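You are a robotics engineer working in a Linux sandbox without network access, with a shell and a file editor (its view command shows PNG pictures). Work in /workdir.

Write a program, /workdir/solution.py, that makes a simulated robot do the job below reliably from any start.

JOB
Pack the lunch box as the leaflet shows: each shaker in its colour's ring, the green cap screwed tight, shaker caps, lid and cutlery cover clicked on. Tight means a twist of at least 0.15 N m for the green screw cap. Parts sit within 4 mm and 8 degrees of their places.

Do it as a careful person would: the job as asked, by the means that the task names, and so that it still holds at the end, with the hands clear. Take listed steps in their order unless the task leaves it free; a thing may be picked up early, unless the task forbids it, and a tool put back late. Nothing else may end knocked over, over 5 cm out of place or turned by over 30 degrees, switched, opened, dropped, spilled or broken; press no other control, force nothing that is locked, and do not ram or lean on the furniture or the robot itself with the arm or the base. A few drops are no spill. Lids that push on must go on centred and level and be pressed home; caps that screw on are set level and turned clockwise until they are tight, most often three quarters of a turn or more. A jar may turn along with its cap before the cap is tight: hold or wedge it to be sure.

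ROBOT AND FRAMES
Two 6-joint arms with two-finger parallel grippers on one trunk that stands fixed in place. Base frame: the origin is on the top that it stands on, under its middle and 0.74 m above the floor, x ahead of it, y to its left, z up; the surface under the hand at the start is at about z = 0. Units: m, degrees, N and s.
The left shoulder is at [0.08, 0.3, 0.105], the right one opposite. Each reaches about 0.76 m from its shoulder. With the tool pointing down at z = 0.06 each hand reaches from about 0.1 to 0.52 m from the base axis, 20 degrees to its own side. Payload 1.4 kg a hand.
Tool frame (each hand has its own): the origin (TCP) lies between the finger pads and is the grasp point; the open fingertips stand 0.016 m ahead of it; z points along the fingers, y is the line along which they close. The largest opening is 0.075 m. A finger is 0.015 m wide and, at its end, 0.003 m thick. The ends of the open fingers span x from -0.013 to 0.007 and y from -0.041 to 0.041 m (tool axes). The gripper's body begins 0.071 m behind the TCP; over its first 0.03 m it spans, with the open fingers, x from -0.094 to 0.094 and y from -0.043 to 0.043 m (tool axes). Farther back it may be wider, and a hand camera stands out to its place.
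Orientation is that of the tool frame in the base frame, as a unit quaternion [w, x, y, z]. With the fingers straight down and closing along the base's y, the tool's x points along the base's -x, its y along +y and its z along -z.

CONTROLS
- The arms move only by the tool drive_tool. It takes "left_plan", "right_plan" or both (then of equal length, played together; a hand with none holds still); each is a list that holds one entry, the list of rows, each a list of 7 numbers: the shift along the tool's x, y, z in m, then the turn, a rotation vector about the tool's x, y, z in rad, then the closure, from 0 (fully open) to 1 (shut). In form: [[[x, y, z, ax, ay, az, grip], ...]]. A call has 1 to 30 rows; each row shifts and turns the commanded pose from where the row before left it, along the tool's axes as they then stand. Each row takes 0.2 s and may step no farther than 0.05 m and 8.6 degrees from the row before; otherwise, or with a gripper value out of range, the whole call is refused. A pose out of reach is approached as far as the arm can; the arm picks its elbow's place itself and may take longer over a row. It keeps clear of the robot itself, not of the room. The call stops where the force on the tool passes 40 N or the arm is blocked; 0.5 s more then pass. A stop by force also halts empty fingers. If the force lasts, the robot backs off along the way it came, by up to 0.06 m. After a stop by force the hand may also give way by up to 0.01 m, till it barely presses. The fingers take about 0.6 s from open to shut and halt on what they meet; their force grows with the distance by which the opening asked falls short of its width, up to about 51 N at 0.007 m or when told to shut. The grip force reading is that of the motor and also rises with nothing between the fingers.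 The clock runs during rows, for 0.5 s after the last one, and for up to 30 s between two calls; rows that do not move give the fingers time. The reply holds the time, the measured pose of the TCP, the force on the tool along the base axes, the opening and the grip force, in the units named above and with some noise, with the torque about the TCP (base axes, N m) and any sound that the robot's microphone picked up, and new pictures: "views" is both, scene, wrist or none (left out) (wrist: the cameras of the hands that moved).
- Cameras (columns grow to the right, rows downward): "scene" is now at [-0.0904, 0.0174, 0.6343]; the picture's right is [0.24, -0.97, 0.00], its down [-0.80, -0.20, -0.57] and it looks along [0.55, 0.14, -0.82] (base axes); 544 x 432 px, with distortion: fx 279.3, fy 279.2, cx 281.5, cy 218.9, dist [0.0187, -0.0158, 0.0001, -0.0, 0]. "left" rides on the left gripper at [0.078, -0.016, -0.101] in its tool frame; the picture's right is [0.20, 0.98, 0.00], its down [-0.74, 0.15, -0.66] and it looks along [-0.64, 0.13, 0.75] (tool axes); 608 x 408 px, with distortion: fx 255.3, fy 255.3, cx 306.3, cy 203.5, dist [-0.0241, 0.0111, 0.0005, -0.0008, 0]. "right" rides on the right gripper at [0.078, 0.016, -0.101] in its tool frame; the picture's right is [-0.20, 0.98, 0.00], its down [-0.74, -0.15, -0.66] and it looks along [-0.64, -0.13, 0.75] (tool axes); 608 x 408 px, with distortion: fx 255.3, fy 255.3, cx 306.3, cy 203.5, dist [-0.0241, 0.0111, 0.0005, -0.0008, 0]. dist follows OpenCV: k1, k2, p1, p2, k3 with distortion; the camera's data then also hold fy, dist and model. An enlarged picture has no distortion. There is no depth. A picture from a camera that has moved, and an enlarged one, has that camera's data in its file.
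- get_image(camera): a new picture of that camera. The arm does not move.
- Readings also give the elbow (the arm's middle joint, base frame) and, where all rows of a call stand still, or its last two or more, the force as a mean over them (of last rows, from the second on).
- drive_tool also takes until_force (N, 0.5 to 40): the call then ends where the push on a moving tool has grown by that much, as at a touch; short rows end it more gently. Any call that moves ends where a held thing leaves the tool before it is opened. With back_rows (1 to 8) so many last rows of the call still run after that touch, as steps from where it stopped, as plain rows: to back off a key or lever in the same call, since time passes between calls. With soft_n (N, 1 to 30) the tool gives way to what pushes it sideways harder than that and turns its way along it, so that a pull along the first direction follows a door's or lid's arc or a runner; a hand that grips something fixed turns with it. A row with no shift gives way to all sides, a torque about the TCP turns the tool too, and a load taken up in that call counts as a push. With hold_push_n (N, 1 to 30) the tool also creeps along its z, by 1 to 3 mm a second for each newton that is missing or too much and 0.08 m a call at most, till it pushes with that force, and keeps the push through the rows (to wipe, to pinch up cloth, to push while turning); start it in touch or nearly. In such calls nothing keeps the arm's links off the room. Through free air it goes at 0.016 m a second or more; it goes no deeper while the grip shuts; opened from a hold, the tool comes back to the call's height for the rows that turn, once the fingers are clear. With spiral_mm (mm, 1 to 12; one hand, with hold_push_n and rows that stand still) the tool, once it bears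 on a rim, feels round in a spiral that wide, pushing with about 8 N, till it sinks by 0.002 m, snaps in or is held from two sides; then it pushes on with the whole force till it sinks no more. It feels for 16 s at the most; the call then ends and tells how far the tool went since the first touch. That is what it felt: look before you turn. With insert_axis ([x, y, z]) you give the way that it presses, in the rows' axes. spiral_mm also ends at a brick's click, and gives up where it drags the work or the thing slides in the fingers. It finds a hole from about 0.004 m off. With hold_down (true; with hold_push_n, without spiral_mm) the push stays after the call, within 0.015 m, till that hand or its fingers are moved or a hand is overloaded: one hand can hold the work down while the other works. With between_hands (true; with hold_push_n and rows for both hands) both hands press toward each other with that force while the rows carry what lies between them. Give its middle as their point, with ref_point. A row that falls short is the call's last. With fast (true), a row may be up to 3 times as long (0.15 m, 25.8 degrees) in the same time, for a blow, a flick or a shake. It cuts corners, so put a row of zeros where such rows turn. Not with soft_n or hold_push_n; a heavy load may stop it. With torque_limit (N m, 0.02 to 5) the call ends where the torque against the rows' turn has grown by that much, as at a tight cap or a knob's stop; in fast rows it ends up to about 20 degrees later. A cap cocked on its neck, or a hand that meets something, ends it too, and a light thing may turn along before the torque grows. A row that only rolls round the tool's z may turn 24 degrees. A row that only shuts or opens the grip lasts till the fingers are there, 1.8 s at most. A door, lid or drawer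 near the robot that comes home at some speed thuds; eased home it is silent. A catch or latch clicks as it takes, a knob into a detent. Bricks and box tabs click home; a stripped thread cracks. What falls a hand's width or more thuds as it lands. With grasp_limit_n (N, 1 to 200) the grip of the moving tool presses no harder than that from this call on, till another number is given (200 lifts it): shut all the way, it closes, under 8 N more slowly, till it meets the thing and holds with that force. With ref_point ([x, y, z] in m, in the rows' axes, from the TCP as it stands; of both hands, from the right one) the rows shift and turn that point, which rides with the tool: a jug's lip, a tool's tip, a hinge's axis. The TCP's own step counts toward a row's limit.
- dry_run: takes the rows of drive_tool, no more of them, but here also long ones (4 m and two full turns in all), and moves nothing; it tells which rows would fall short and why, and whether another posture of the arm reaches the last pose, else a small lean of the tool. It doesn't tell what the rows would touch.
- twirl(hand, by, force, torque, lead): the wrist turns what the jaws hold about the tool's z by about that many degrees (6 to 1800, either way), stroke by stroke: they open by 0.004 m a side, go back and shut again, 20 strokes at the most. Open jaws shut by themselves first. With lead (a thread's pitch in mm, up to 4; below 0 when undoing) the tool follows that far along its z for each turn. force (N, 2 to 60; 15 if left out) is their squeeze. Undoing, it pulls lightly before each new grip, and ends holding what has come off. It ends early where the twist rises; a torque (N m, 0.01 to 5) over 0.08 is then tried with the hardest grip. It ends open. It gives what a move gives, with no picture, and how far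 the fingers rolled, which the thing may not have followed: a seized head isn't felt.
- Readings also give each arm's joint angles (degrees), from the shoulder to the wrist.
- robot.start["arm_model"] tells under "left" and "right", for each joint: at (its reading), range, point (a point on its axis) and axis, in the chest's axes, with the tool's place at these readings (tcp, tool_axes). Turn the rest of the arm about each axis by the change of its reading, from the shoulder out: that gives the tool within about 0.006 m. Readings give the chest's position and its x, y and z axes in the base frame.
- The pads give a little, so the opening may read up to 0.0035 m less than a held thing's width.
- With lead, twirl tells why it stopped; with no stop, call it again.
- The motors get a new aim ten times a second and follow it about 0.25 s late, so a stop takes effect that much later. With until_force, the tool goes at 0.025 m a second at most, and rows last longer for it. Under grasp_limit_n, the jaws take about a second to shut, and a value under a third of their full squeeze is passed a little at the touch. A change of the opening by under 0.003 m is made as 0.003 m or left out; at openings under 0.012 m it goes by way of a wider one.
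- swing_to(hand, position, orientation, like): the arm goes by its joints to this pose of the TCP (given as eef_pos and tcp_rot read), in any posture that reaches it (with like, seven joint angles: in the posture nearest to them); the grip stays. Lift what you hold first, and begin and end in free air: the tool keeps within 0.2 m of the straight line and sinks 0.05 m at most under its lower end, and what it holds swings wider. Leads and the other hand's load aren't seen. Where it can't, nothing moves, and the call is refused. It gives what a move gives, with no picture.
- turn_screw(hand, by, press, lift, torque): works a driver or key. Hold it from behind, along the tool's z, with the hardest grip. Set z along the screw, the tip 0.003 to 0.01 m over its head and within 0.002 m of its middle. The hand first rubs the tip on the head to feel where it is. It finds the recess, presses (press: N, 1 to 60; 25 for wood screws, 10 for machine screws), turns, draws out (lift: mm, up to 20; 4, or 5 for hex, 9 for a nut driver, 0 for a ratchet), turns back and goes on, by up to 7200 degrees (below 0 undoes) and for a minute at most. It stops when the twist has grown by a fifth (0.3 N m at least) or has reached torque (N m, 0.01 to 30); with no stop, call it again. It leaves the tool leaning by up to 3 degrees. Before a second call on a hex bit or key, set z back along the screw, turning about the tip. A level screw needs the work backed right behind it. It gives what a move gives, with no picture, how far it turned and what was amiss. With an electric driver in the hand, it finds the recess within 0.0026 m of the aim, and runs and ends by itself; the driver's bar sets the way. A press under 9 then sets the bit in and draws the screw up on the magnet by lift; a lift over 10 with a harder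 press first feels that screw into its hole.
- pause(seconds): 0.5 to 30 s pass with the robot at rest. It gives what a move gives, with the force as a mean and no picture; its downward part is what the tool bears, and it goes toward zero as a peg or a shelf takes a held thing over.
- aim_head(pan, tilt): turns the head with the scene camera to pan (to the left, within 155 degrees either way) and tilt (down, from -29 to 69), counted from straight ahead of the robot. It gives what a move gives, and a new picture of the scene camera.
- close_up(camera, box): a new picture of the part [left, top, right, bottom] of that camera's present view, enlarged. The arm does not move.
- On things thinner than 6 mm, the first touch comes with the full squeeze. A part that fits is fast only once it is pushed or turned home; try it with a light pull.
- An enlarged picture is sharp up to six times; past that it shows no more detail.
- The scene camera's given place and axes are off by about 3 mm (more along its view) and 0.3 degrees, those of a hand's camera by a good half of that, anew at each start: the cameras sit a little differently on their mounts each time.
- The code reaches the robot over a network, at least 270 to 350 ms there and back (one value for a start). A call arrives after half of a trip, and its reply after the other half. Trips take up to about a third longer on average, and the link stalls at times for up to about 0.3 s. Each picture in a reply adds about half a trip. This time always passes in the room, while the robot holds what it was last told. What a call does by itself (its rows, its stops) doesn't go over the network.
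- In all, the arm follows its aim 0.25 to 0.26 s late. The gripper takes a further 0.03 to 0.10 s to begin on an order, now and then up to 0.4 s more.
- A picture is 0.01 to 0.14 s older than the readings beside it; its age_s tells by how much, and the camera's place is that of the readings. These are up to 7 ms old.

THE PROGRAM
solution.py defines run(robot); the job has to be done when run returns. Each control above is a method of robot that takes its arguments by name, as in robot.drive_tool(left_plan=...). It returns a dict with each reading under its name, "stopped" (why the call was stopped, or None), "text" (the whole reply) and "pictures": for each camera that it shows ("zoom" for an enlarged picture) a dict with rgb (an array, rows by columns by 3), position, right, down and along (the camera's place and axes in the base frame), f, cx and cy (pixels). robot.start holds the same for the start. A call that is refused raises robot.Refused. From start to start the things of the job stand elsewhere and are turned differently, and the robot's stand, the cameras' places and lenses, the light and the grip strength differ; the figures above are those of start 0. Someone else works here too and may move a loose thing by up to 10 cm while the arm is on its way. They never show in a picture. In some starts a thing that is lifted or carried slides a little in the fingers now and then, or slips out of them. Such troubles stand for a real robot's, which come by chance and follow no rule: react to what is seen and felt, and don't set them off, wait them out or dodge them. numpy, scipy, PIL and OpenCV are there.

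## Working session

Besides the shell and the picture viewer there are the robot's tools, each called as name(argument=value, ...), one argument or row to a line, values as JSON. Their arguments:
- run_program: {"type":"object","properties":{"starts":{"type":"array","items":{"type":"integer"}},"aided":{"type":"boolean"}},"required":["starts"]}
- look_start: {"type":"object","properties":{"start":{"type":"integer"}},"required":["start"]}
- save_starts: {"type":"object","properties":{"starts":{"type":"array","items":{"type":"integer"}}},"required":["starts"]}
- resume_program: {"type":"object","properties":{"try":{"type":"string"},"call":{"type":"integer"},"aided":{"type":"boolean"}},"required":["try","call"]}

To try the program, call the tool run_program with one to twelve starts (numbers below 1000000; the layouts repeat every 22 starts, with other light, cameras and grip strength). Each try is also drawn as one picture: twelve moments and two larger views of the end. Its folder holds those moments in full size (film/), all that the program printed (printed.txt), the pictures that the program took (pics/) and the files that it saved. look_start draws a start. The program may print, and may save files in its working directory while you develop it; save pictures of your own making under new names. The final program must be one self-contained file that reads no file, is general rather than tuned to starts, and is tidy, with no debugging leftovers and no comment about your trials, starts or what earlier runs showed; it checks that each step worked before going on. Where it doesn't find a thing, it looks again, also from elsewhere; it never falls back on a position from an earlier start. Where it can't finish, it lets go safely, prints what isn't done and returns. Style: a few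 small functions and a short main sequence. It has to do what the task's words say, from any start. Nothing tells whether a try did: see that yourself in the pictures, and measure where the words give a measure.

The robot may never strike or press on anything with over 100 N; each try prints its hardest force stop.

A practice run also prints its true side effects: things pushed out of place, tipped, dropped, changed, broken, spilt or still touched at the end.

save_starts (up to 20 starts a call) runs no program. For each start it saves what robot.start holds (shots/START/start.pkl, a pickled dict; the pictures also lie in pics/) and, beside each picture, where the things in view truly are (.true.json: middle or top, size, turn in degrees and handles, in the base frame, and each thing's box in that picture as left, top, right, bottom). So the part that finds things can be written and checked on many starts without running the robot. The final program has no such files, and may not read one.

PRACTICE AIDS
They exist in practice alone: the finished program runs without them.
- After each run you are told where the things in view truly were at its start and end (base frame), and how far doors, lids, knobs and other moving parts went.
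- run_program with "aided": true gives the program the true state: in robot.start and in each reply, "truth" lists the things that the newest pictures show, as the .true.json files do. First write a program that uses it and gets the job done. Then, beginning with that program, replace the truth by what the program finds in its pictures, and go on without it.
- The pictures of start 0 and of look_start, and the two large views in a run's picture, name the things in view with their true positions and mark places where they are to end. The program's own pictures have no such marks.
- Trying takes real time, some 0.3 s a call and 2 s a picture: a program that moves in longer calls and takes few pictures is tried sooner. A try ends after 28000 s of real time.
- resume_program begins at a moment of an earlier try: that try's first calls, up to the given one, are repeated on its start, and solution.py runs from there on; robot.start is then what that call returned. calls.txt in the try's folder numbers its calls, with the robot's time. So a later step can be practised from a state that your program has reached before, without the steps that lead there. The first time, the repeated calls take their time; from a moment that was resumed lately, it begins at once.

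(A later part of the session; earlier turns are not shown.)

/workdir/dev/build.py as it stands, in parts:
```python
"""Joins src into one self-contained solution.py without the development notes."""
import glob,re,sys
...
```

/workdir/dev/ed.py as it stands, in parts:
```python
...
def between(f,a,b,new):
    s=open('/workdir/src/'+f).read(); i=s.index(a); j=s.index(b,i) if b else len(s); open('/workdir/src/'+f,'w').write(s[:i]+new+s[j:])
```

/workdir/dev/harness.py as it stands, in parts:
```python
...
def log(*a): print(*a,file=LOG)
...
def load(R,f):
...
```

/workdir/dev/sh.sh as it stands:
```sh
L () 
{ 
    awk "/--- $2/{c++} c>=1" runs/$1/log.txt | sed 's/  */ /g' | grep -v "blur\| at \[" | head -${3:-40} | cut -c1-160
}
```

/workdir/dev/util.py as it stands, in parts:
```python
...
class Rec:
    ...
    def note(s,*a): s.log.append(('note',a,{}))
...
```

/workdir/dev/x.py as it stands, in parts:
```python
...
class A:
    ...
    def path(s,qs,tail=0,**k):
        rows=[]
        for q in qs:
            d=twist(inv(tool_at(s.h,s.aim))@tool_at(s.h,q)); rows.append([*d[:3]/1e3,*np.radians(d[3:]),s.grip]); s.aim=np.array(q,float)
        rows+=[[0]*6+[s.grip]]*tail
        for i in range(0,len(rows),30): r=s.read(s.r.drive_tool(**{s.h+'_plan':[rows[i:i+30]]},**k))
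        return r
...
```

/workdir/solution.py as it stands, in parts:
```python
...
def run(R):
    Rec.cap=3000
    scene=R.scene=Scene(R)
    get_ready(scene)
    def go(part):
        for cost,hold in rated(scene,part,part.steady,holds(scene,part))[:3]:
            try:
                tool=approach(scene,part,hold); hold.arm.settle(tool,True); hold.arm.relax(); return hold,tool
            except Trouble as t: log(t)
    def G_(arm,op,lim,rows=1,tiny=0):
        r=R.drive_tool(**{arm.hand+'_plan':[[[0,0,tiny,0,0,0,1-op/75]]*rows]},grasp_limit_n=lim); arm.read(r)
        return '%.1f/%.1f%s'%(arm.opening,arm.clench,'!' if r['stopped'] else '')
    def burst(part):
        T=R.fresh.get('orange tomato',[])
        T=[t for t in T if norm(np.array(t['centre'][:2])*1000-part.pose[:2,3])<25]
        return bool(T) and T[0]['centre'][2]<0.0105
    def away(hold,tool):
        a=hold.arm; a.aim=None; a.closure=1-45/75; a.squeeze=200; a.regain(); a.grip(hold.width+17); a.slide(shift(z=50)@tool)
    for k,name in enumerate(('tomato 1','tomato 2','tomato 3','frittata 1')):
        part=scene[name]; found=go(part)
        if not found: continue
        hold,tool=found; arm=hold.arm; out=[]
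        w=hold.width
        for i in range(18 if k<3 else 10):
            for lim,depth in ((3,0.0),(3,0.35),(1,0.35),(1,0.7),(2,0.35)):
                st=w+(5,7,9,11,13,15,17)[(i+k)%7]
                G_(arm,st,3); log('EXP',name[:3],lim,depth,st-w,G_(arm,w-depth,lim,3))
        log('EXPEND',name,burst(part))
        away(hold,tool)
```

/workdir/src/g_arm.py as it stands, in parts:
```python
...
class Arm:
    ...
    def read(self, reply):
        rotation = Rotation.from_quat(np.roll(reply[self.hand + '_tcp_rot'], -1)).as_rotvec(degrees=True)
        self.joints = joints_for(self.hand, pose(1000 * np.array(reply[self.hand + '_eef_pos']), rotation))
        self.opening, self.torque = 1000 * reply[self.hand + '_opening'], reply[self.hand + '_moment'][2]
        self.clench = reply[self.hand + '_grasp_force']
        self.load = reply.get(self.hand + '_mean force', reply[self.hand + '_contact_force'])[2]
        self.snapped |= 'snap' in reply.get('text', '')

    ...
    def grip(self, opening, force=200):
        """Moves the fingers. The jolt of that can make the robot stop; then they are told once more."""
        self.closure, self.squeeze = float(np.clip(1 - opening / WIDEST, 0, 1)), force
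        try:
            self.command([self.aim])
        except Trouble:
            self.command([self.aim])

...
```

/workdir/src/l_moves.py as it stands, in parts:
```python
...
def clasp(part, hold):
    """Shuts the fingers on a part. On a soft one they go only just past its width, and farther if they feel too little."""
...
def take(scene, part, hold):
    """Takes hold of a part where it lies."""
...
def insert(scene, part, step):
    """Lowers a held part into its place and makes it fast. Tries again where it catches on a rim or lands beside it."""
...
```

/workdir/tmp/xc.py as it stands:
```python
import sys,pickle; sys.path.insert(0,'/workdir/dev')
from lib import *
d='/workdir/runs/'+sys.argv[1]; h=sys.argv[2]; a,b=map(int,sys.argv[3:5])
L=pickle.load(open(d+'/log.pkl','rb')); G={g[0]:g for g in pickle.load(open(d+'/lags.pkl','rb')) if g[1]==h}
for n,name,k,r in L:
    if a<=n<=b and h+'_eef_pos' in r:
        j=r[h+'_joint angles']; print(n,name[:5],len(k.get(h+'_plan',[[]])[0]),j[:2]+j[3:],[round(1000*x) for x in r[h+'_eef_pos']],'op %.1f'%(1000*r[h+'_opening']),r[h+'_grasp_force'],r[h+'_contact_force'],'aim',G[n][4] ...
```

```bash
cd /workdir; cat > tmp/ex.py <<'E'
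import sys,glob,collections,numpy as np
G=collections.defaultdict(list)
for f in sorted(glob.glob('/workdir/runs/%s_start*/log.txt'%sys.argv[1])):
    seq=[]
    for l in open(f):
        w=l.split()
        if w and w[0]=='EXP': o,c=w[-1].rstrip('!').split('/'); seq.append((w[1],*w[2:-1],float(o),float(c),w[-1][-1]=='!'))
        if w and w[0]=='EXPEND':
            last=max([i for i,s in enumerate(seq) if s[-2]>.6],default=-1)
            dead=len(seq)-last>9
            print(f.split('/')[-2],w[1:],'n',len(seq),'last felt',last,[s[1:] for s in seq[max(last-1,0):last+4]] if dead else '')
            for s in seq[:last+1]: G[s[:-4]].append(s[-2])
            seq=[]
for k in sorted(G):
    v=np.array(G[k]); print(k,len(v),np.percentile(v,[0,10,25,50,75,90,97,100]).round(1),'ok %.2f'%(v>1.7).mean())
E
python3 tmp/ex.py 041 | tr -d "'"
```

```text
041_start184 [tomato, 1, False] n 90 last felt 89 
041_start184 [tomato, 2, True] n 90 last felt 84 
041_start184 [tomato, 3, False] n 90 last felt 89 
041_start184 [frittata, 1, False] n 50 last felt 49 
041_start185 [tomato, 1, False] n 90 last felt 57 [(3, 0.35, 13, 22.4, 0.1, False), (1, 0.35, 13, 21.6, 0.7, False), (1, 0.7, 13, 22.4, 0.0, False), (2, 0.35, 13, 22.4, 0.1, False), (3, 0.0, 15, 24.4, 0.0, False)]
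041_start185 [tomato, 2, False] n 90 last felt 88 
041_start185 [tomato, 3, False] n 90 last felt 48 [(1, 0.35, 13, 24.0, 1.0, False), (1, 0.7, 13, 22.0, 11.2, True), (2, 0.35, 13, 23.9, 0.1, False), (3, 0.0, 15, 22.9, 0.1, False), (3, 0.35, 15, 22.9, 0.0, False)]
041_start185 [frittata, 1, False] n 50 last felt 49 
041_start187 [tomato, 1, False] n 90 last felt 54 [(1, 0.7, 11, 21.6, 0.3, False), (2, 0.35, 11, 21.7, 1.0, False), (3, 0.0, 13, 24.7, 0.0, False), (3, 0.35, 13, 23.7, 0.1, False), (1, 0.35, 13, 23.7, 0.0, False)]
041_start187 [tomato, 2, False] n 90 last felt 35 [(2, 0.35, 5, 23.8, 1.4, False), (3, 0.0, 7, 23.9, 1.1, False), (3, 0.35, 7, 23.9, 0.1, False), (1, 0.35, 7, 23.9, 0.1, False), (1, 0.7, 7, 23.9, 0.1, False)]
041_start187 [tomato, 3, False] n 90 last felt 33 [(1, 0.35, 7, 23.8, 1.6, False), (1, 0.7, 7, 23.9, 0.7, False), (2, 0.35, 7, 24.0, 0.0, False), (3, 0.0, 9, 23.0, 0.1, False), (3, 0.35, 9, 23.0, 0.1, False)]
041_start187 [frittata, 1, False] n 50 last felt 49 
041_start191 [tomato, 1, False] n 90 last felt 89 
041_start191 [tomato, 2, True] n 90 last felt 53 [(1, 0.35, 13, 23.8, 0.8, False), (1, 0.7, 13, 24.1, 0.9, False), (2, 0.35, 13, 23.1, 0.1, False), (3, 0.0, 15, 23.1, 0.1, False), (3, 0.35, 15, 23.1, 0.2, False)]
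041_start191 [tomato, 3, False] n 90 last felt 89 
041_start191 [frittata, 1, False] n 50 last felt 49 
(fri, 1, 0.35) 40 [0.  0.1 1.  3.4 5.  5.8 6.5 6.8] ok 0.70
(fri, 1, 0.7) 40 [0.6 1.8 2.5 4.5 5.9 7.6 7.8 7.8] ok 0.90
(fri, 2, 0.35) 40 [0.  0.2 1.  3.1 4.4 5.4 5.8 6.1] ok 0.62
(fri, 3, 0.0) 40 [0.  0.  0.2 0.6 2.6 3.9 4.7 4.8] ok 0.35
(fri, 3, 0.35) 40 [0.  0.1 0.4 2.2 4.  5.4 5.8 6. ] ok 0.57
(tom, 1, 0.35) 165 [0.  0.2 1.2 2.4 4.1 5.2 5.8 6.7] ok 0.59
(tom, 1, 0.7) 164 [ 0.   0.5  1.2  2.8  4.5  5.6  8.9 11.2] ok 0.62
(tom, 2, 0.35) 160 [0.  0.1 1.3 3.  4.5 5.2 5.8 7.1] ok 0.67
(tom, 3, 0.0) 166 [0.  0.  0.1 1.  2.1 3.2 3.9 4.6] ok 0.31
(tom, 3, 0.35) 165 [0.  0.1 0.6 1.7 3.7 4.8 6.  6.5] ok 0.50
```

```bash
cd /workdir; cat > tmp/ex2.py <<'E'
import sys,glob,pickle,numpy as np,collections
D=collections.defaultdict(list)
for f in sorted(glob.glob('/workdir/runs/%s_start*/log.pkl'%sys.argv[1])):
    L=pickle.load(open(f,'rb')); z={}; prev=None; hist=[]
    for n,name,k,r in L:
        h=[h for h in('left','right') if h+'_plan' in k]
        if not h: continue
        h=h[0]; c=75*(1-k[h+'_plan'][0][-1][6])
        s='#%d lim%s %.1f>%.2f: %.1f/%.1f dt%.1f%s'%(n,k.get('grasp_limit_n'),prev[0] if prev else 0,c,1000*r[h+'_opening'],r[h+'_grasp_force'],r['time']-(prev[1] if prev else 0),'!' if r['stopped'] else '')
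        if prev and c<25 and c>22 and prev[0]>26: D[round(prev[0])].append(r['time']-prev[1])
        hist.append(s); prev=(c,r['time'])
        for t in r.get('truth') or []:
            if t['name']=='orange tomato':
                key=min(z,key=lambda q:np.hypot(q[0]-t['centre'][0],q[1]-t['centre'][1]),default=None)
                if key is None or np.hypot(key[0]-t['centre'][0],key[1]-t['centre'][1])>.015: z[tuple(t['centre'][:2])]=t['centre'][2]
                elif t['centre'][2]<z[key]-.0005: print(f.split('/')[-2],z[key],t['centre'][2],hist[-3:]); z[key]=t['centre'][2]
for k in sorted(D): print(k,len(D[k]),np.percentile(D[k],[0,10,50,90,97,100]).round(1))
E
python3 tmp/ex2.py 041; python3 tmp/ex2.py 040 | grep start
```

```text
041_start184 0.012 0.01 ['#462 lim3 37.0>24.00: 24.8/0.0 dt2.3', '#463 lim3 24.0>37.00: 37.1/0.0 dt1.3', '#464 lim3 37.0>23.65: 23.8/0.0 dt2.8']
041_start185 0.012 0.011 ['#119 lim1 31.0>23.30: 23.0/3.1 dt1.9', '#120 lim3 23.3>31.00: 31.0/0.2 dt1.3', '#121 lim2 31.0>23.65: 23.1/0.0 dt2.1']
041_start185 0.012 0.011 ['#594 lim1 37.0>23.30: 22.0/11.2 dt2.1!', '#595 lim3 23.3>37.00: 37.0/0.1 dt1.3', '#596 lim2 37.0>23.65: 23.9/0.1 dt2.6']
041_start187 0.012 0.011 ['#119 lim1 31.0>23.30: 24.0/0.7 dt1.7', '#120 lim3 23.3>31.00: 31.0/0.0 dt1.2', '#121 lim2 31.0>23.65: 24.0/0.0 dt2.1']
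041_start187 0.018 0.017 ['#367 lim3 31.0>24.00: 23.9/1.1 dt1.6', '#368 lim3 24.0>31.00: 30.9/0.0 dt1.0', '#369 lim3 31.0>23.65: 23.9/0.1 dt2.1']
041_start187 0.012 0.01 ['#562 lim1 31.0>23.30: 23.9/0.7 dt1.6', '#563 lim3 23.3>31.00: 30.9/0.1 dt1.2', '#564 lim2 31.0>23.65: 24.0/0.0 dt2.2']
041_start191 0.012 0.01 ['#402 lim1 37.0>23.30: 24.1/0.9 dt2.0', '#403 lim3 23.3>37.00: 37.0/0.1 dt1.2', '#404 lim2 37.0>23.65: 23.1/0.1 dt2.5']
29 140 [1.4 1.4 1.6 1.7 1.9 2.2]
31 160 [1.3 1.6 1.6 1.8 2.1 2.5]
33 180 [1.5 1.7 1.8 1.9 2.  2.1]
35 180 [1.7 1.8 2.  2.1 2.3 2.6]
37 160 [1.8 2.  2.  2.3 2.6 2.8]
39 140 [1.9 2.  2.2 2.3 2.4 2.9]
41 120 [2.1 2.2 2.4 2.6 2.9 3.1]
040_start184 0.012 0.01 ['#101 lim200 41.0>23.80: 24.1/0.5 dt6.3', '#102 lim200 23.8>29.00: 29.2/0.1 dt1.3', '#103 lim200 29.0>23.80: 23.8/0.0 dt1.8']
040_start184 0.012 0.01 ['#303 lim200 23.5>23.50: 23.8/0.9 dt1.1', '#304 lim200 23.5>27.00: 26.6/0.0 dt1.5', '#305 lim200 27.0>23.50: 23.0/0.1 dt1.7']
040_start185 0.012 0.011 ['#143 lim200 29.0>23.30: 23.5/1.7 dt1.7', '#144 lim200 23.3>41.00: 40.5/0.1 dt1.2', '#145 lim200 41.0>23.30: 23.4/0.0 dt1.9']
040_start185 0.012 0.011 ['#448 lim200 23.5>23.50: 23.8/1.4 dt1.0', '#449 lim200 23.5>27.00: 26.8/0.0 dt1.6', '#450 lim200 27.0>23.50: 23.1/0.1 dt1.6']
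040_start187 0.012 0.011 ['#105 lim200 29.0>23.80: 24.2/0.3 dt6.2', '#106 lim200 23.8>41.00: 41.2/0.1 dt1.2', '#107 lim200 41.0>23.80: 24.0/0.2 dt1.8']
040_start187 0.011 0.01 ['#231 lim200 41.0>20.80: 21.0/1.4 dt1.6', '#232 lim200 20.8>29.00: 29.0/0.1 dt1.3', '#233 lim200 29.0>20.80: 20.9/0.2 dt1.8']
040_start187 0.018 0.017 ['#297 lim3 23.3>33.00: 32.6/0.2 dt1.2', '#298 lim3 33.0>23.30: 22.5/8.7 dt1.2', '#299 lim3 23.3>23.30: 23.7/0.0 dt1.0']
040_start187 0.012 0.01 ['#445 lim200 23.5>23.50: 23.5/1.0 dt1.0', '#446 lim200 23.5>29.00: 28.5/0.1 dt1.2', '#447 lim200 29.0>23.50: 23.9/0.1 dt1.7']
040_start191 0.012 0.01 ['#119 lim200 29.0>23.55: 23.8/1.4 dt1.4', '#120 lim200 23.6>41.00: 40.9/0.1 dt1.1', '#121 lim200 41.0>23.55: 23.8/0.0 dt1.8']
040_start191 0.012 0.01 ['#318 lim200 23.5>23.50: 23.8/1.8 dt1.1', '#319 lim200 23.5>27.00: 26.7/0.1 dt1.5', '#320 lim200 27.0>23.50: 23.8/0.1 dt1.5']
```

```bash
cd /workdir; python3 - <<'E'
s=open('solution.py').read()
a=s.index("        w=hold.width"); b=s.index("        log('EXPEND'")
s=s[:a]+'''        w=hold.width
        for i in range(120 if k<3 else 30):
            if k==1:
                st=w+(5,6,7,8,9,10,13,17)[i%8]; G_(arm,st,3); log('EXP',name[:3],'direct',0,st-w,G_(arm,w,3,3))
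            else:
                d=(0,0.4,0.8)[i%3] if k!=2 or i<60 else (1.2,1.6,2.0)[(i-60)//20]
                G_(arm,w+7,3); G_(arm,w+3-d,200); p=arm.opening
                log('EXP',name[:3],'jump',d,round(p-w,1),G_(arm,w+3-d-2.6,3,3))
'''+s[b:]
open('solution.py','w').write(s)
E
```

```text
(no output)
```

run_program(
  starts=[184,185,187,191],
  aided=true,
)

```text
start 184: the program ran to its end; ended at 1822 s after 1194 calls; force stops 0; side effects: lb tomato0 broken; lb tomato1 broken; picture: runs/042_start184/film.png
truly, at the start (base frame, m): lunch box middle [0.312, 0.055, 0.021], turned -90.0 degrees; long divider middle [0.486, 0.061, 0.024], turned -88.0 degrees; short divider middle [0.442, 0.06, 0.024], turned -88.0 degrees; ice pack middle [0.592, -0.343, 0.018], turned -111.0 degrees; frittata square middle [0.387, -0.344, 0.015], turned 108.0 degrees; frittata square middle [0.273, -0.116, 0.015], turned 112.0 degrees; orange tomato middle [0.484, -0.314, 0.012], turned -17.0 degrees; orange tomato middle [0.326, -0.242, 0.012], turned 84.0 degrees; orange tomato middle [0.224, -0.197, 0.012], turned 118.0 degrees; dressing pot middle [0.175, 0.123, 0.022], turned -97.0 degrees; salt shaker middle [0.186, -0.111, 0.022], turned 106.0 degrees; pepper shaker middle [0.249, -0.264, 0.022], turned -56.0 degrees; travel fork middle [0.43, 0.309, 0.016], turned -99.0 degrees; travel spoon middle [0.482, 0.301, 0.016], turned -99.0 degrees; green screw cap middle [0.255, -0.335, 0.008], turned 165.0 degrees; white shaker cap middle [0.175, -0.171, 0.006], turned 20.0 degrees
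truly, at the end (base frame, m): lunch box middle [0.312, 0.055, 0.021], turned -90.0 degrees; long divider middle [0.486, 0.061, 0.024], turned -88.0 degrees; short divider middle [0.442, 0.06, 0.024], turned -88.0 degrees; ice pack middle [0.592, -0.343, 0.018], turned -111.0 degrees; frittata square middle [0.322, -0.302, 0.015], turned 106.0 degrees; frittata square middle [0.273, -0.116, 0.015], turned 112.0 degrees; orange tomato middle [0.483, -0.312, 0.01], turned -17.0 degrees; orange tomato middle [0.326, -0.242, 0.01], turned 84.0 degrees; orange tomato middle [0.225, -0.197, 0.012], turned 118.0 degrees; dressing pot middle [0.175, 0.123, 0.022], turned -97.0 degrees; salt shaker middle [0.186, -0.111, 0.022], turned 106.0 degrees; pepper shaker middle [0.249, -0.264, 0.022], turned -56.0 degrees; travel fork middle [0.43, 0.309, 0.016], turned -99.0 degrees; travel spoon middle [0.482, 0.301, 0.016], turned -99.0 degrees; green screw cap middle [0.255, -0.335, 0.008], turned 165.0 degrees; white shaker cap middle [0.175, -0.171, 0.006], turned 20.0 degrees
calls 1194 t 1822.1 cpu 31 MB 302

start 185: the program ran to its end; ended at 1822 s after 1200 calls; force stops 0; side effects: lb tomato1 broken; lb tomato2 broken; picture: runs/042_start185/film.png
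truly, at the start (base frame, m): lunch box middle [0.302, 0.268, 0.021], turned -90.0 degrees; long divider middle [0.459, 0.253, 0.024], turned -94.0 degrees; short divider middle [0.415, 0.256, 0.024], turned -94.0 degrees; ice pack middle [0.126, -0.133, 0.018], turned 95.0 degrees; frittata square middle [0.306, -0.04, 0.015], turned 69.0 degrees; frittata square middle [0.389, -0.046, 0.021], turned -124.0 degrees; orange tomato middle [0.475, 0.117, 0.012], turned 4.0 degrees; orange tomato middle [0.244, 0.095, 0.012], turned 142.0 degrees; orange tomato middle [0.278, -0.147, 0.012], turned -122.0 degrees; dressing pot middle [0.149, 0.156, 0.022], turned -137.0 degrees; salt shaker middle [0.092, 0.092, 0.022], turned -87.0 degrees; pepper shaker middle [0.619, 0.02, 0.022], turned -162.0 degrees; travel fork middle [0.401, 0.498, 0.016], turned -68.0 degrees; travel spoon middle [0.45, 0.517, 0.016], turned -68.0 degrees; green screw cap middle [0.326, 0.059, 0.008], turned 21.0 degrees; white shaker cap middle [0.1, -0.023, 0.006], turned -53.0 degrees
truly, at the end (base frame, m): lunch box middle [0.276, 0.334, 0.021], turned -90.0 degrees; long divider middle [0.459, 0.253, 0.024], turned -94.0 degrees; short divider middle [0.415, 0.256, 0.024], turned -94.0 degrees; ice pack middle [0.126, -0.133, 0.018], turned 95.0 degrees; frittata square middle [0.306, -0.04, 0.015], turned 69.0 degrees; frittata square middle [0.388, -0.045, 0.021], turned -124.0 degrees; orange tomato middle [0.474, 0.116, 0.012], turned 5.0 degrees; orange tomato middle [0.244, 0.095, 0.011], turned 142.0 degrees; orange tomato middle [0.278, -0.147, 0.011], turned -122.0 degrees; dressing pot middle [0.149, 0.156, 0.022], turned -137.0 degrees; salt shaker middle [0.092,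 0.092, 0.022], turned -87.0 degrees; pepper shaker middle [0.619, 0.02, 0.022], turned -162.0 degrees; travel fork middle [0.401, 0.498, 0.016], turned -68.0 degrees; travel spoon middle [0.45, 0.517, 0.016], turned -68.0 degrees; green screw cap middle [0.326, 0.059, 0.008], turned 21.0 degrees; white shaker cap middle [0.1, -0.023, 0.006], turned -53.0 degrees
calls 1200 t 1821.9 cpu 31 MB 303

start 187: the program ran to its end; ended at 1753 s after 1201 calls; force stops 0; side effects: lb tomato0 broken; lb tomato2 broken; picture: runs/042_start187/film.png
truly, at the start (base frame, m): lunch box middle [0.305, 0.039, 0.021], turned -93.0 degrees; long divider middle [0.492, 0.08, 0.024], turned -85.0 degrees; short divider middle [0.448, 0.076, 0.024], turned -85.0 degrees; ice pack middle [0.13, -0.087, 0.018], turned 91.0 degrees; frittata square middle [0.233, -0.154, 0.015], turned 39.0 degrees; frittata square middle [0.371, -0.177, 0.021], turned 88.0 degrees; orange tomato middle [0.616, -0.272, 0.012], turned 40.0 degrees; orange tomato middle [0.286, -0.221, 0.012], turned 77.0 degrees; orange tomato middle [0.418, -0.24, 0.018], turned 146.0 degrees; dressing pot middle [0.152, 0.072, 0.022], turned 98.0 degrees; salt shaker middle [0.315, -0.134, 0.022], turned 76.0 degrees; pepper shaker middle [0.55, -0.279, 0.022], turned -56.0 degrees; travel fork middle [0.429, 0.279, 0.016], turned -92.0 degrees; travel spoon middle [0.482, 0.278, 0.016], turned -92.0 degrees; green screw cap middle [0.202, -0.31, 0.008], turned 2.0 degrees; white shaker cap middle [0.269, -0.321, 0.006], turned 24.0 degrees
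truly, at the end (base frame, m): lunch box middle [0.305, 0.039, 0.021], turned -93.0 degrees; long divider middle [0.492, 0.08, 0.024], turned -85.0 degrees; short divider middle [0.448, 0.076, 0.024], turned -85.0 degrees; ice pack middle [0.13, -0.087, 0.018], turned 91.0 degrees; frittata square middle [0.233, -0.154, 0.015], turned 39.0 degrees; frittata square middle [0.371, -0.177, 0.021], turned 88.0 degrees; orange tomato middle [0.618, -0.272, 0.01], turned 41.0 degrees; orange tomato middle [0.286, -0.221, 0.012], turned 77.0 degrees; orange tomato middle [0.417, -0.239, 0.017], turned 146.0 degrees; dressing pot middle [0.152, 0.072, 0.022], turned 98.0 degrees; salt shaker middle [0.315, -0.134, 0.022], turned 76.0 degrees; pepper shaker middle [0.55, -0.279, 0.022], turned -56.0 degrees; travel fork middle [0.429, 0.279, 0.016], turned -92.0 degrees; travel spoon middle [0.482, 0.278, 0.016], turned -92.0 degrees; green screw cap middle [0.202, -0.31, 0.008], turned 2.0 degrees; white shaker cap middle [0.269, -0.321, 0.006], turned 24.0 degrees
calls 1201 t 1753.3 cpu 32 MB 277

start 191: the program ran to its end; ended at 1702 s after 1195 calls; force stops 0; side effects: lb tomato0 broken; lb tomato2 broken; picture: runs/042_start191/film.png
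truly, at the start (base frame, m): lunch box middle [0.298, 0.319, 0.021], turned -82.0 degrees; long divider middle [0.491, 0.242, 0.024], turned -93.0 degrees; short divider middle [0.447, 0.245, 0.024], turned -93.0 degrees; ice pack middle [0.32, 0.004, 0.018], turned -75.0 degrees; frittata square middle [0.603, -0.12, 0.015], turned 100.0 degrees; frittata square middle [0.567, -0.044, 0.015], turned 22.0 degrees; orange tomato middle [0.353, -0.137, 0.012], turned 180.0 degrees; orange tomato middle [0.376, -0.091, 0.012], turned -96.0 degrees; orange tomato middle [0.312, -0.087, 0.012], turned 95.0 degrees; dressing pot middle [0.222, -0.022, 0.022], turned 72.0 degrees; salt shaker middle [0.213, 0.159, 0.022], turned 77.0 degrees; pepper shaker middle [0.297, 0.143, 0.022], turned -42.0 degrees; travel fork middle [0.368, 0.538, 0.016], turned -95.0 degrees; travel spoon middle [0.421, 0.534, 0.016], turned -95.0 degrees; green screw cap middle [0.139, 0.146, 0.008], turned 147.0 degrees; white shaker cap middle [0.188, -0.11, 0.006], turned 150.0 degrees
truly, at the end (base frame, m): lunch box middle [0.298, 0.319, 0.021], turned -82.0 degrees; long divider middle [0.491, 0.242, 0.024], turned -93.0 degrees; short divider middle [0.447, 0.245, 0.024], turned -93.0 degrees; ice pack middle [0.32, 0.004, 0.018], turned -75.0 degrees; frittata square middle [0.603, -0.118, 0.015], turned 100.0 degrees; frittata square middle [0.567, -0.044, 0.015], turned 22.0 degrees; orange tomato middle [0.353, -0.136, 0.01], turned 180.0 degrees; orange tomato middle [0.376, -0.091, 0.012], turned -96.0 degrees; orange tomato middle [0.311, -0.087, 0.011], turned 95.0 degrees; dressing pot middle [0.222, -0.022, 0.022], turned 72.0 degrees; salt shaker middle [0.213,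 0.159, 0.022], turned 77.0 degrees; pepper shaker middle [0.297, 0.143, 0.022], turned -42.0 degrees; travel fork middle [0.368, 0.538, 0.016], turned -95.0 degrees; travel spoon middle [0.421, 0.534, 0.016], turned -95.0 degrees; green screw cap middle [0.139, 0.146, 0.008], turned 147.0 degrees; white shaker cap middle [0.188, -0.11, 0.006], turned 150.0 degrees
calls 1195 t 1701.6 cpu 31 MB 302
```

```bash
cd /workdir; python3 tmp/ex2.py 042 | grep start| cut -c1-200; for s in 184 185 187 191; do python3 - $s <<'E'
import sys,collections
print('==',sys.argv[1]); G=collections.defaultdict(list)
for l in open('runs/042_start%s/log.txt'%sys.argv[1]):
    w=l.split()
    if w and w[0]=='EXP': G[(w[2],w[3] if w[2]=='jump' else w[4])].append((w[4]+'>' if w[2]=='jump' else '')+w[5])
    if w and w[0]=='EXPEND':
        if w[1:3] in(['tomato','1'],['tomato','2']) and sys.argv[1] in('185','187'):
            for k in G: print(w[2],k,' '.join(G[k][:12]))
        G.clear()
E
done
```

```text
042_start184 0.012 0.01 ['#183 lim3 24.0>31.00: 31.0/0.1 dt1.2', '#184 lim200 31.0>26.20: 25.9/0.1 dt1.2', '#185 lim3 26.2>23.60: 23.4/0.1 dt2.0']
042_start184 0.012 0.01 ['#929 lim3 23.2>31.00: 30.6/0.1 dt1.2', '#930 lim200 31.0>25.80: 25.6/0.0 dt1.2', '#931 lim3 25.8>23.20: 23.8/0.0 dt1.9']
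042_start185 0.012 0.011 ['#180 lim3 24.0>31.00: 31.0/0.0 dt1.1', '#181 lim200 31.0>26.20: 26.0/0.1 dt1.3', '#182 lim3 26.2>23.60: 23.6/0.0 dt1.9']
042_start185 0.012 0.011 ['#774 lim3 24.0>31.00: 31.0/0.1 dt1.3', '#775 lim200 31.0>26.20: 26.0/0.1 dt1.3', '#776 lim3 26.2>23.60: 24.1/0.1 dt1.9']
042_start187 0.018 0.016 ['#271 lim3 24.0>31.00: 30.8/0.1 dt1.2', '#272 lim200 31.0>26.20: 25.8/0.1 dt1.2', '#273 lim3 26.2>23.60: 23.9/0.0 dt1.4']
042_start187 0.012 0.01 ['#918 lim3 23.2>31.00: 30.5/0.0 dt1.0', '#919 lim200 31.0>25.80: 25.5/0.1 dt1.2', '#920 lim3 25.8>23.20: 22.9/0.0 dt1.9']
042_start191 0.012 0.01 ['#175 lim3 24.0>31.00: 31.0/0.1 dt1.2', '#176 lim200 31.0>26.20: 26.1/0.1 dt1.0', '#177 lim3 26.2>23.60: 23.8/0.0 dt1.4']
042_start191 0.012 0.01 ['#825 lim3 24.0>31.00: 31.0/0.1 dt1.0', '#826 lim200 31.0>26.20: 26.1/0.1 dt1.0', '#827 lim3 26.2>23.60: 23.8/0.0 dt1.4']
== 184
== 185
1 ('jump', '0') 3.0>23.4/2.1 2.7>23.9/1.1 2.9>23.3/2.4 2.7>23.2/2.6 3.3>24.3/0.1 2.7>23.2/3.3 2.6>23.1/2.9 2.6>23.1/3.0 3.0>23.4/2.5 2.6>22.6/0.1 2.6>22.6/0.0 2.6>22.6/0.1
1 ('jump', '0.4') 2.4>23.0/3.0 2.9>23.3/1.8 2.3>22.9/4.0 2.2>22.8/4.3 2.3>22.9/3.5 2.2>22.8/4.1 2.1>22.8/4.2 3.1>23.5/2.6 2.4>23.0/3.2 2.6>22.6/0.0 2.6>23.6/0.1 2.6>22.6/0.0
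1 ('jump', '0.8') 2.0>22.7/4.5 2.3>22.9/3.7 1.9>22.7/4.9 1.8>23.3/2.4 1.9>22.7/4.6 1.8>22.6/4.4 1.8>22.6/4.6 2.5>23.0/3.5 2.0>23.6/0.0 2.6>22.6/0.0 2.6>22.6/0.1 2.6>22.6/0.1
2 ('direct', '5') 24.6/0.1 24.9/0.0 22.9/4.0 25.0/0.0 23.0/3.1 24.8/0.1 23.0/3.5 23.8/1.4 22.8/3.6 23.6/1.7 24.9/0.0 23.0/3.1
2 ('direct', '6') 23.8/1.4 23.3/2.3 23.3/1.7 23.4/2.2 23.4/1.7 23.2/3.1 23.4/2.1 23.2/2.6 23.3/2.5 23.1/2.5 23.3/2.5 23.4/2.1
2 ('direct', '7') 24.8/0.1 24.4/0.1 24.3/0.2 24.4/0.7 24.4/0.1 24.3/0.6 24.4/0.3 24.3/0.4 24.3/0.6 24.2/0.0 24.3/1.0 24.4/0.1
2 ('direct', '8') 24.8/0.2 23.6/1.8 22.9/3.8 23.0/3.1 23.0/3.2 23.6/1.3 23.0/3.6 22.9/3.9 22.9/3.6 23.5/2.0 22.9/3.4 23.0/3.6
2 ('direct', '9') 23.2/2.4 23.1/2.8 24.2/0.5 23.3/2.3 23.3/1.7 23.8/1.3 23.3/2.3 23.3/2.8 23.3/2.3 23.7/1.7 23.3/1.4 23.3/2.1
2 ('direct', '10') 24.3/0.0 22.8/4.2 22.8/4.1 22.9/3.7 23.1/3.7 23.9/0.4 24.4/0.0 23.0/3.3 22.9/3.3 23.9/1.3 23.1/2.9 24.4/0.2
2 ('direct', '13') 24.3/0.1 24.8/0.1 24.0/0.7 24.0/1.1 22.8/4.0 24.9/0.0 23.0/2.9 22.7/4.4 24.9/0.0 24.9/0.0 24.1/0.4 23.0/3.8
2 ('direct', '17') 22.9/3.8 23.2/2.8 25.0/0.1 23.4/2.4 24.8/0.1 23.5/1.6 23.3/2.6 23.2/3.4 23.3/2.4 24.9/0.0 23.5/1.9 23.3/2.3
== 187
1 ('jump', '0') 3.0>23.4/1.4 2.7>23.1/2.9 2.7>23.8/1.2 2.7>23.1/2.6 2.6>23.8/0.6 2.7>23.1/2.3 3.0>23.3/2.3 3.1>23.4/2.3 2.7>23.1/2.5 2.6>23.8/1.0 2.8>23.2/2.6 2.6>23.1/2.4
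1 ('jump', '0.4') 2.4>22.9/3.3 3.1>23.4/1.9 2.8>24.0/0.8 2.1>22.8/3.7 2.8>23.9/1.1 2.1>23.4/1.7 2.3>23.6/1.7 2.4>23.0/3.3 2.1>22.8/3.5 2.8>23.2/2.3 2.2>22.8/3.6 3.1>24.2/0.3
1 ('jump', '0.8') 1.9>22.7/4.0 2.4>23.7/1.4 2.0>22.7/4.6 1.8>22.6/4.2 1.9>22.7/4.0 2.4>23.0/3.1 2.6>23.1/3.0 2.0>22.7/4.0 1.8>22.6/3.7 2.2>22.8/3.8 1.9>22.6/4.7 2.2>23.5/1.7
2 ('direct', '5') 24.9/0.0 24.9/0.0 24.7/0.1 24.8/0.0 24.9/0.1 22.9/3.2 23.1/2.3 22.9/4.0 22.9/3.5 23.2/2.1 23.2/2.6 23.1/2.3
2 ('direct', '6') 23.3/2.3 23.3/2.5 23.2/1.7 23.4/2.6 23.3/2.1 23.3/2.4 23.4/1.8 23.3/2.0 24.1/0.8 23.5/1.4 24.3/0.1 23.4/1.7
2 ('direct', '7') 24.3/0.3 24.3/0.4 24.2/0.2 24.4/0.4 22.9/3.3 24.3/0.1 24.4/0.1 23.0/2.8 24.1/0.4 23.7/1.1 23.0/3.2 24.4/0.1
2 ('direct', '8') 22.9/3.5 23.6/1.7 22.8/2.8 23.7/1.7 23.4/1.6 22.9/3.4 23.0/2.9 25.0/0.0 22.8/4.0 24.7/0.1 25.0/0.0 23.0/3.4
2 ('direct', '9') 23.3/2.4 23.8/0.8 24.0/0.9 23.1/2.8 23.6/2.0 23.3/2.2 23.3/2.4 23.3/2.4 23.2/2.4 23.2/2.2 23.3/1.8 23.3/2.4
2 ('direct', '10') 24.3/0.5 23.9/0.4 24.1/0.6 22.8/3.6 23.8/1.2 24.3/0.6 22.9/3.0 24.4/0.1 24.3/0.3 24.2/0.2 24.4/0.2 24.4/0.2
2 ('direct', '13') 24.4/0.1 24.1/1.7 24.2/1.1 23.9/0.7 24.8/0.0 24.4/0.0 24.9/0.1 22.9/3.0 24.3/0.4 22.8/3.6 24.4/0.3 24.4/0.2
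2 ('direct', '17') 22.9/2.7 22.7/3.7 22.8/3.5 24.9/0.0 23.3/2.4 23.6/1.5 23.3/2.2 23.3/2.3 23.7/0.5 24.8/0.1 23.6/1.0 23.6/1.5
== 191
```

```bash
cd /workdir; python3 - <<'E'
import glob,re,collections,numpy as np
G=collections.defaultdict(list)
for f in glob.glob('runs/03[1-9]_start*/log.txt'):
    cur=None
    for l in open(f):
        w=l.split()
        if not w: continue
        if w[0]=='grasp' and w[1] in('tomato','frittata'): cur=[w[1],float(w[-1]),0,0,0,0]
        elif cur:
            if 'STOP' in l: cur[2]=1
            if w[0]=='caught': cur[4]=1
            if w[:2]==['in','hand']: cur[5]=max(cur[5],np.linalg.norm(np.array(re.findall(r'\[(.*?)\]',l)[0].split(),float)[[0,2]]))
            if w[0]=='Trouble:': cur[3]=1
            if w[0] in('Trouble:','==','plan'):
                if cur[1]>.7: G[(cur[0],int(np.digitize(cur[1],[2.3,3,4,5])))].append(cur[2:])
                cur=None
for k in sorted(G): print(k,len(G[k]),'stop trouble caught inhand',np.mean(G[k],0).round(2))
E
```

```text
('frittata', 0) 9 stop trouble caught inhand [0.22 0.22 0.11 1.16]
('frittata', 1) 18 stop trouble caught inhand [0.22 0.06 0.39 1.44]
('frittata', 2) 20 stop trouble caught inhand [0.05 0.   0.3  1.17]
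('frittata', 3) 48 stop trouble caught inhand [0.   0.04 0.15 1.68]
('frittata', 4) 71 stop trouble caught inhand [0.06 0.03 0.14 1.79]
('tomato', 0) 17 stop trouble caught inhand [0.   0.   0.   1.06]
('tomato', 1) 25 stop trouble caught inhand [0.   0.   0.   0.57]
('tomato', 2) 54 stop trouble caught inhand [0.   0.   0.   0.74]
('tomato', 3) 68 stop trouble caught inhand [0.   0.   0.   0.65]
('tomato', 4) 28 stop trouble caught inhand [0.   0.04 0.04 0.86]
```

```bash
cd /workdir; cp -r src tmp/src_039; python3 - <<'E'
import sys; sys.path.insert(0,'dev')
from ed import *
between('l_moves.py','def clasp(part, hold):','def take(scene','''def clasp(part, hold):
    """Shuts the fingers on a part. On a soft one they are sent no farther than its width, as a step begun in touch would
    bruise it. They pass that width by more or less, so they open and try again till they feel enough."""
    if not part.kind.soft:
        return hold.arm.grip(0, part.kind.force)
    for count in range(13):
        hold.arm.grip(hold.width - 0.7 * max(count - 8, 0), part.kind.force)
        note('  clasp', count, round(hold.arm.opening, 1), hold.arm.clench)
        if hold.arm.clench > max((part.kind is FRITTATA) * (3 - 0.2 * count), 1.5):
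            return
        hold.arm.grip(hold.gape + (3, 1, 0)[count % 3], part.kind.force)


''')
E
sed -n '/^def clasp/,/^def take/p' src/l_moves.py; cp dev/wrapper.py solution.py
```

```text
def clasp(part, hold):
    """Shuts the fingers on a part. On a soft one they are sent no farther than its width, as a step begun in touch would
    bruise it. They pass that width by more or less, so they open and try again till they feel enough."""
    if not part.kind.soft:
        return hold.arm.grip(0, part.kind.force)
    for count in range(13):
        hold.arm.grip(hold.width - 0.7 * max(count - 8, 0), part.kind.force)
        note('  clasp', count, round(hold.arm.opening, 1), hold.arm.clench)
        if hold.arm.clench > max((part.kind is FRITTATA) * (3 - 0.2 * count), 1.5):
            return
        hold.arm.grip(hold.gape + (3, 1, 0)[count % 3], part.kind.force)


def take(scene, part, hold):
```

```bash
cd /workdir; source dev/sh.sh; L 039_start189 cover 40; python3 tmp/xc.py 039_start189 left 806 822 | cut -c1-130; grep -c "^draw" runs/03[3-9]_start*/log.txt | grep -v ":0"
```

```text
--- cover # 793
 locate lid 0.85 883 [-0.9 0.1 -1.4 -0.2 -0.4 0.5]
 verify spoon 0.97 203 [-3. 1.2 -0.1 -0.7 -2. -3. ] [-3. 1.2]
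 verify fork 0.98 136 [-0.8 1.1 -0. -1.8 -0.5 -1.6] [-0.8 1.1]
draw -1.833333333333333 [-47. 55. 56. 23. 92. -89.] [474. 812. 55.] [-94. -57.]
 locate cover 0.96 320 [-4.2 0.3 0.9 0.1 0.3 0.6]
 moved cover 0.01 [111.8 12.8 0.6 -0.1 -0.3 -0.1]
 locate cover 0.91 239 [-1.8 -0.1 0.7 0.1 0.2 -0. ]
draw -1.833333333333333 [-47. 53. 58. 23. 92. -89.] [471. 810. 57.] [-94. -57.]
 locate cover 0.95 325 [-1.1 0.3 -0.1 0.1 0.2 0.1]
 moved cover 0.02 [105.5 10.6 0.9 -0.2 -0.5 -0.4]
 locate cover 0.93 247 [-0.5 0. 0.1 0.1 0.3 0. ]
draw -1.833333333333333 [-47. 52. 61. 21. 92. -89.] [467. 806. 57.] [-94. -57.]
 locate cover 0.96 325 [-1. 0.4 0.1 0.1 0.2 0. ]
 moved cover 0.01 [105.6 12. 0.8 -0.1 -0.5 -0.2]
 locate cover 0.91 247 [ 0.1 0. -0.2 0. 0.2 0. ]
draw -2.833333333333333 [-47. 63. 32. 48. 91. -88.] [465. 804. 59.] [-94. -57.]
 locate cover 0.97 326 [ 1.2 0.1 1.6 0. 0.1 -0.1]
 locate cover 0.77 325 [ 1.6 -5.9 0.8 0.1 -0.3 -1.5]
plan cover 9.4 ('left', 45.0) None 9.0 0.0
 side view 0.73 [ 46. -39. 15. -17. -44. -38.]
 locate lid 0.96 676 [ 0.5 0.7 -0.2 -0.1 -0. -0.1]
 side view 0.91 [ 0. 0. 15. -0. 0. 40.]
 locate cover 0.82 443 [ 1.1 -2.4 -0.1 0.2 0.1 -0.7]
 locate cover 0.91 381 [2.7 1.4 0.6 0.1 0.1 0.2]
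 locate cover 0.94 369 [ 1.1 -0. 0.1 0.1 0.1 -0. ]
 settle 0 -0.7 [-3.3 1.2 -1.6]
 grasp cover [-3.4 1.7 -2. -0.3 -0.6 0.3] opening 10.8 12 51.0
 side view 1.11 [ 91. 15. 15. -0. 0. -40.]
 in hand cover 0.83 442 [ 1.8 0.2 1.1 -0.6 1.3 0.2]
 locate lid 0.95 462 [ 0.1 -0.4 -0. -0.1 -0.2 -0.1]
 settle 4 4.9 [-5.1 0.5 -4. ]
 press 8 [-0.3 1.5 2.9 0.4 -0.1 -0.2] 7.8
 press 14 [-3.7 1.7 -0.1 0.8 0.8 -0.1] 7.8
#887 heard: snap
 press 20 [-3.7 2.2 -1.9 1. 0.7 -0.2] 18.7
 down [-3.7 2.2 -1.9 1. 0.7 -0.2] [ 3.7 -2.2 -1.9]
 TRUE [ 0. 0. 66. 179.] tilt 0 top 87
== checkpoint cover call 890 t 1953.7 cpu 74
The lunch box is packed.
806 drive 25 [-47.2, 54.2, 56.2, 23.5, 91.3, -89.0] [471, 815, 64] op 15.2 0.0 [0.2, -0.1, 1.0] aim [-46.6  55.7  56.7  22.5  92.3
808 drive 3 [-47.2, 54.2, 56.4, 23.2, 91.6, -89.0] [470, 815, 64] op 0.0 38.2 [0.8, 1.4, 1.3] aim [-46.6  55.7  56.7  22.5  92.3 -
809 drive 9 [-47.1, 53.2, 57.8, 22.9, 92.1, -88.8] [468, 812, 65] op 0.0 38.6 [0.1, 0.7, 1.4] aim [-46.6  54.8  58.4  21.8  92.7 -
810 drive 11 [-46.9, 55.1, 62.4, 16.1, 92.2, -88.4] [469, 812, 31] op 0.0 38.8 [-0.1, 0.7, 2.2] aim [-46.6  56.9  62.6  15.5  92.7
811 drive 2 [-46.8, 55.3, 62.9, 15.4, 92.7, -88.2] [469, 812, 27] op 0.0 37.8 [-0.8, -2.3, 7.4] aim [-46.6  59.6  64.4  21.4  91.5
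812 drive 19 [-50.5, 34.0, 102.3, -1.9, 87.2, -91.8] [385, 750, 20] op 0.0 38.1 [4.0, 3.1, 2.6] aim [-51.4  34.  104.9   3.3  87.5
813 drive 4 [-50.3, 33.9, 102.4, -2.2, 87.1, -92.0] [387, 750, 21] op 0.0 38.0 [-0.7, -1.4, 0.4] aim [-50.5  34.  102.3  -2.   87.
814 drive 7 [-50.2, 30.0, 99.2, 5.6, 87.2, -91.9] [386, 748, 56] op 0.0 37.9 [0.6, 0.2, -1.1] aim [-50.5  28.4  98.1   6.5  87.3 -
815 drive 8 [-50.4, 29.7, 99.1, 5.5, 87.2, -91.7] [385, 750, 60] op 0.0 38.5 [0.2, 0.5, 2.2] aim [-50.   31.   99.4   4.9  88.  -9
817 drive 16 [-47.2, 53.3, 57.7, 23.2, 91.5, -88.7] [468, 811, 63] op 0.0 38.5 [-1.8, -0.3, 0.9] aim [-46.7  54.9  58.1  22.   92.
819 drive 3 [-47.1, 53.4, 57.7, 23.2, 91.5, -88.7] [468, 811, 63] op 0.0 38.5 [-1.3, -0.8, 1.3] aim [-46.7  54.9  58.1  22.   92.3
820 drive 10 [-47.0, 53.2, 58.0, 22.7, 92.0, -88.7] [469, 811, 65] op 0.0 37.9 [0.1, 0.7, 1.2] aim [-46.7  54.7  58.5  21.7  92.4 
821 drive 11 [-47.1, 55.2, 62.1, 16.4, 91.9, -88.7] [469, 812, 31] op 0.0 38.8 [-0.5, -0.4, 1.0] aim [-46.7  56.8  62.8  15.3  92.
822 drive 2 [-47.0, 55.4, 62.3, 16.4, 92.1, -88.5] [468, 812, 28] op 0.0 37.3 [-2.4, -1.2, 6.0] aim [-46.7  59.5  64.5  21.2  91.1
runs/033_start110/log.txt:2
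runs/033_start123/log.txt:2
runs/035_start146/log.txt:1
runs/035_start147/log.txt:1
runs/035_start148/log.txt:1
runs/035_start149/log.txt:9
runs/035_start150/log.txt:1
runs/037_start154/log.txt:1
runs/038_start167/log.txt:1
runs/038_start170/log.txt:1
runs/038_start172/log.txt:1
runs/039_start189/log.txt:4
runs/039_start192/log.txt:1
runs/039_start194/log.txt:1
```

```bash
cd /workdir; for f in $(grep -l "^draw" runs/03[3-9]_start*/log.txt); do grep -A7 "^draw" $f | grep "^draw\|moved\|Trouble" | sed 's/  */ /g' | cut -c1-110 | tr '\n' '|' | sed "s/|draw/\n   draw/g; s/^/${f:5:12} /"; echo; done; sed -n '/^class Part/,/^class Scene/p' src/h_scene.py
```

```text
033_start110 draw 3.5 [-26. 58. 37. 52. 92. 2.] [578. 572. 57.] [-97. -51.]| moved cover 0.2 [-4.2 11.6 0. -0. 0.1 0.2]
   draw 15.895819621051402 [-25. 54. 41. 63. 92. 2.] [538. 538. 60.] [-110. -3.]| moved cover 0.11 [ 4.2 25.8 -0.1 -0.2 0.1 -7.8]|
033_start123 draw 5.75 [-47. 54. 57. 23. 92. -89.] [468. 809. 55.] [ -26. -107.]| moved cover 0.16 [10.4 17.6 0. -0.1 -0.3 0.6]
   draw 17.288773278793883 [-47. 56. 41. 57. 90. -88.] [430. 759. 59.] [-69. -86.]|
035_start146 draw -2.0081298725942283 [-38. 47. 58. 48. 90. 84.] [541. 618. 62.] [-63. -41.]|
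035_start147 draw -1.5911757584687747 [-31. 50. 53. 52. 91. -84.] [523. 633. 57.] [-110. 8.]| moved cover 0.05 [12.7 10.2 0.1 0. -0.2 0.5]|
035_start148 draw -2.7915251321163526 [-60. 60. 44. 29. 85. 86.] [445. 852. 55.] [-63. -90.]|
035_start149 draw 37.42833901936579 [ 20. -21. 137. 40. 87. 78.] [ 287. -159. 80.] [-93. -58.]|Trouble: the right arm was stopped: out of reach
   draw 38.86119859278418 [ 32. -15. 128. 41. 92. -1.] [ 286. -161. 79.] [-109. 16.]|Trouble: the frittata 2 is not where it was
   draw 40.01190395325758 [ 21. 0. 115. 39. 92. -1.] [ 370. -184. 80.] [-103. -38.]|Trouble: the frittata 2 is not where it was
   draw 27.733711992276522 [ -7. -2. 118. 39. 92. -1.] [ 377. -343. 80.] [-107. -23.]|Trouble: the right arm was stopped: out of reach
   draw 33.82397997729479 [ -7. -11. 130. 25. 92. -1.] [ 374. -342. 73.] [-107. -24.]
   draw 7.371461435189324 [-27. -27. 140. 43. 86. 77.] [ 297. -359. 83.] [-99. -48.]|Trouble: the frittata 2 is not where it was
   draw 35.12050104216471 [-31. -41. 146. 51. 84. 72.] [ 248. -343. 80.] [-98. -50.]|Trouble: the frittata 2 is not where it was
   draw 41.05357594919697 [ 1. -26. 140. 42. 86. 77.] [ 301. -240. 80.] [-107. -26.]|Trouble: the frittata 2 is not where it was
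   draw 40.01190196984333 [ 7. 1. 114. 39. 92. -1.] [ 393. -264. 80.] [-109. -12.]|Trouble: the frittata 2 is not where it was|
035_start150 draw -4.833333333333333 [-29. 57. 35. 61. 91. -2.] [547. 578. 58.] [-96. -54.]|
037_start154 draw -3.833333333333333 [-26. 58. 37. 53. 91. 2.] [575. 573. 57.] [-97. -52.]| moved cover 0.25 [-4. 12.6 0. 0. -0. -0.2]|
038_start167 draw -2.833333333333333 [-56. 54. 57. 23. 86. 85.] [467. 810. 55.] [-69. -86.]|
038_start170 draw -1.6591785301651258 [-60. 59. 46. 29. 86. 86.] [438. 852. 55.] [-62. -91.]|
038_start172 draw -4.833333333333333 [-29. 57. 36. 61. 90. -2.] [545. 569. 58.] [-96. -53.]|
039_start189 draw -1.833333333333333 [-47. 55. 56. 23. 92. -89.] [474. 812. 55.] [-94. -57.]| moved cover 0.01 [111.8 12.8 0.6 -0.1 -0.3 -0.1]
   draw -1.833333333333333 [-47. 53. 58. 23. 92. -89.] [471. 810. 57.] [-94. -57.]| moved cover 0.02 [105.5 10.6 0.9 -0.2 -0.5 -0.4]
   draw -1.833333333333333 [-47. 52. 61. 21. 92. -89.] [467. 806. 57.] [-94. -57.]| moved cover 0.01 [105.6 12. 0.8 -0.1 -0.5 -0.2]
   draw -2.833333333333333 [-47. 63. 32. 48. 91. -88.] [465. 804. 59.] [-94. -57.]|
039_start192 draw -2.833333333333333 [-60. 59. 45. 29. 86. 86.] [442. 852. 55.] [-63. -90.]|
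039_start194 draw -4.833333333333333 [-29. 57. 36. 61. 90. -2.] [545. 570. 58.] [-96. -53.]|
class Part:
    """A thing in the room. It rides on its carrier, a part or an arm, if it has one.

    `doubt` is how far off its place may be. One that is `adrift` has been lost and may lie on anything; `ghosts` are
    the places where it was looked for in vain."""

    def __init__(self, name, kind):
        self.name, self.kind, self.carrier, self.offset = name, kind, None, shift(z=kind.foot)
        self.found, self.adrift, self.doubt, self.ghosts = False, False, 7.0, []
        self.period, self.hold, self.origin, self.lookout, self.failures = kind.period, None, None, None, []

    @property
    def root(self):
        return self.carrier.root if isinstance(self.carrier, Part) else self

    @property
    def known(self):
        return self.root.found

    @property
    def pose(self):
        return self.offset if self.carrier is None else self.carrier.pose @ self.offset

    @property
    def fallen(self):
        return lean(self.pose) > 60

    @property
    def footing(self):
        """The level pose under it."""
        return level(self.pose, self.pose[2, 3] - self.kind.half * self.fallen)

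    @property
    def steady(self):
        """Its pose to plan a grip for: level unless it clearly leans, with the same place for the fingers."""
        lift = shift(z=np.mean(self.kind.pads))
        return self.pose if lean(self.pose) > 6 else level(self.pose @ lift) @ inv(lift)

    @property
    def body(self):
        return self.kind.solids, self.pose

    @property
    def hem(self):
        return carried(self.pose, self.kind.hem)

    def put(self, at, carrier=None):
        self.found, self.carrier, self.offset = True, carrier, at if carrier is None else inv(carrier.pose) @ at

    def lose(self, z=None):
        self.put(level(self.footing, max(self.footing[2, 3], 0) if z is None else z))
        self.found, self.adrift, self.doubt = False, True, 7.0

    def like(self, at):
        """Of the poses that look the same as this one, the one nearest to the part's present heading."""
        off = heading(at[:, 0]) - heading(self.pose[:, 0])
        return at @ turn(z=(wrapped(off, self.period) if self.period else 0) - off)


class Scene:
```

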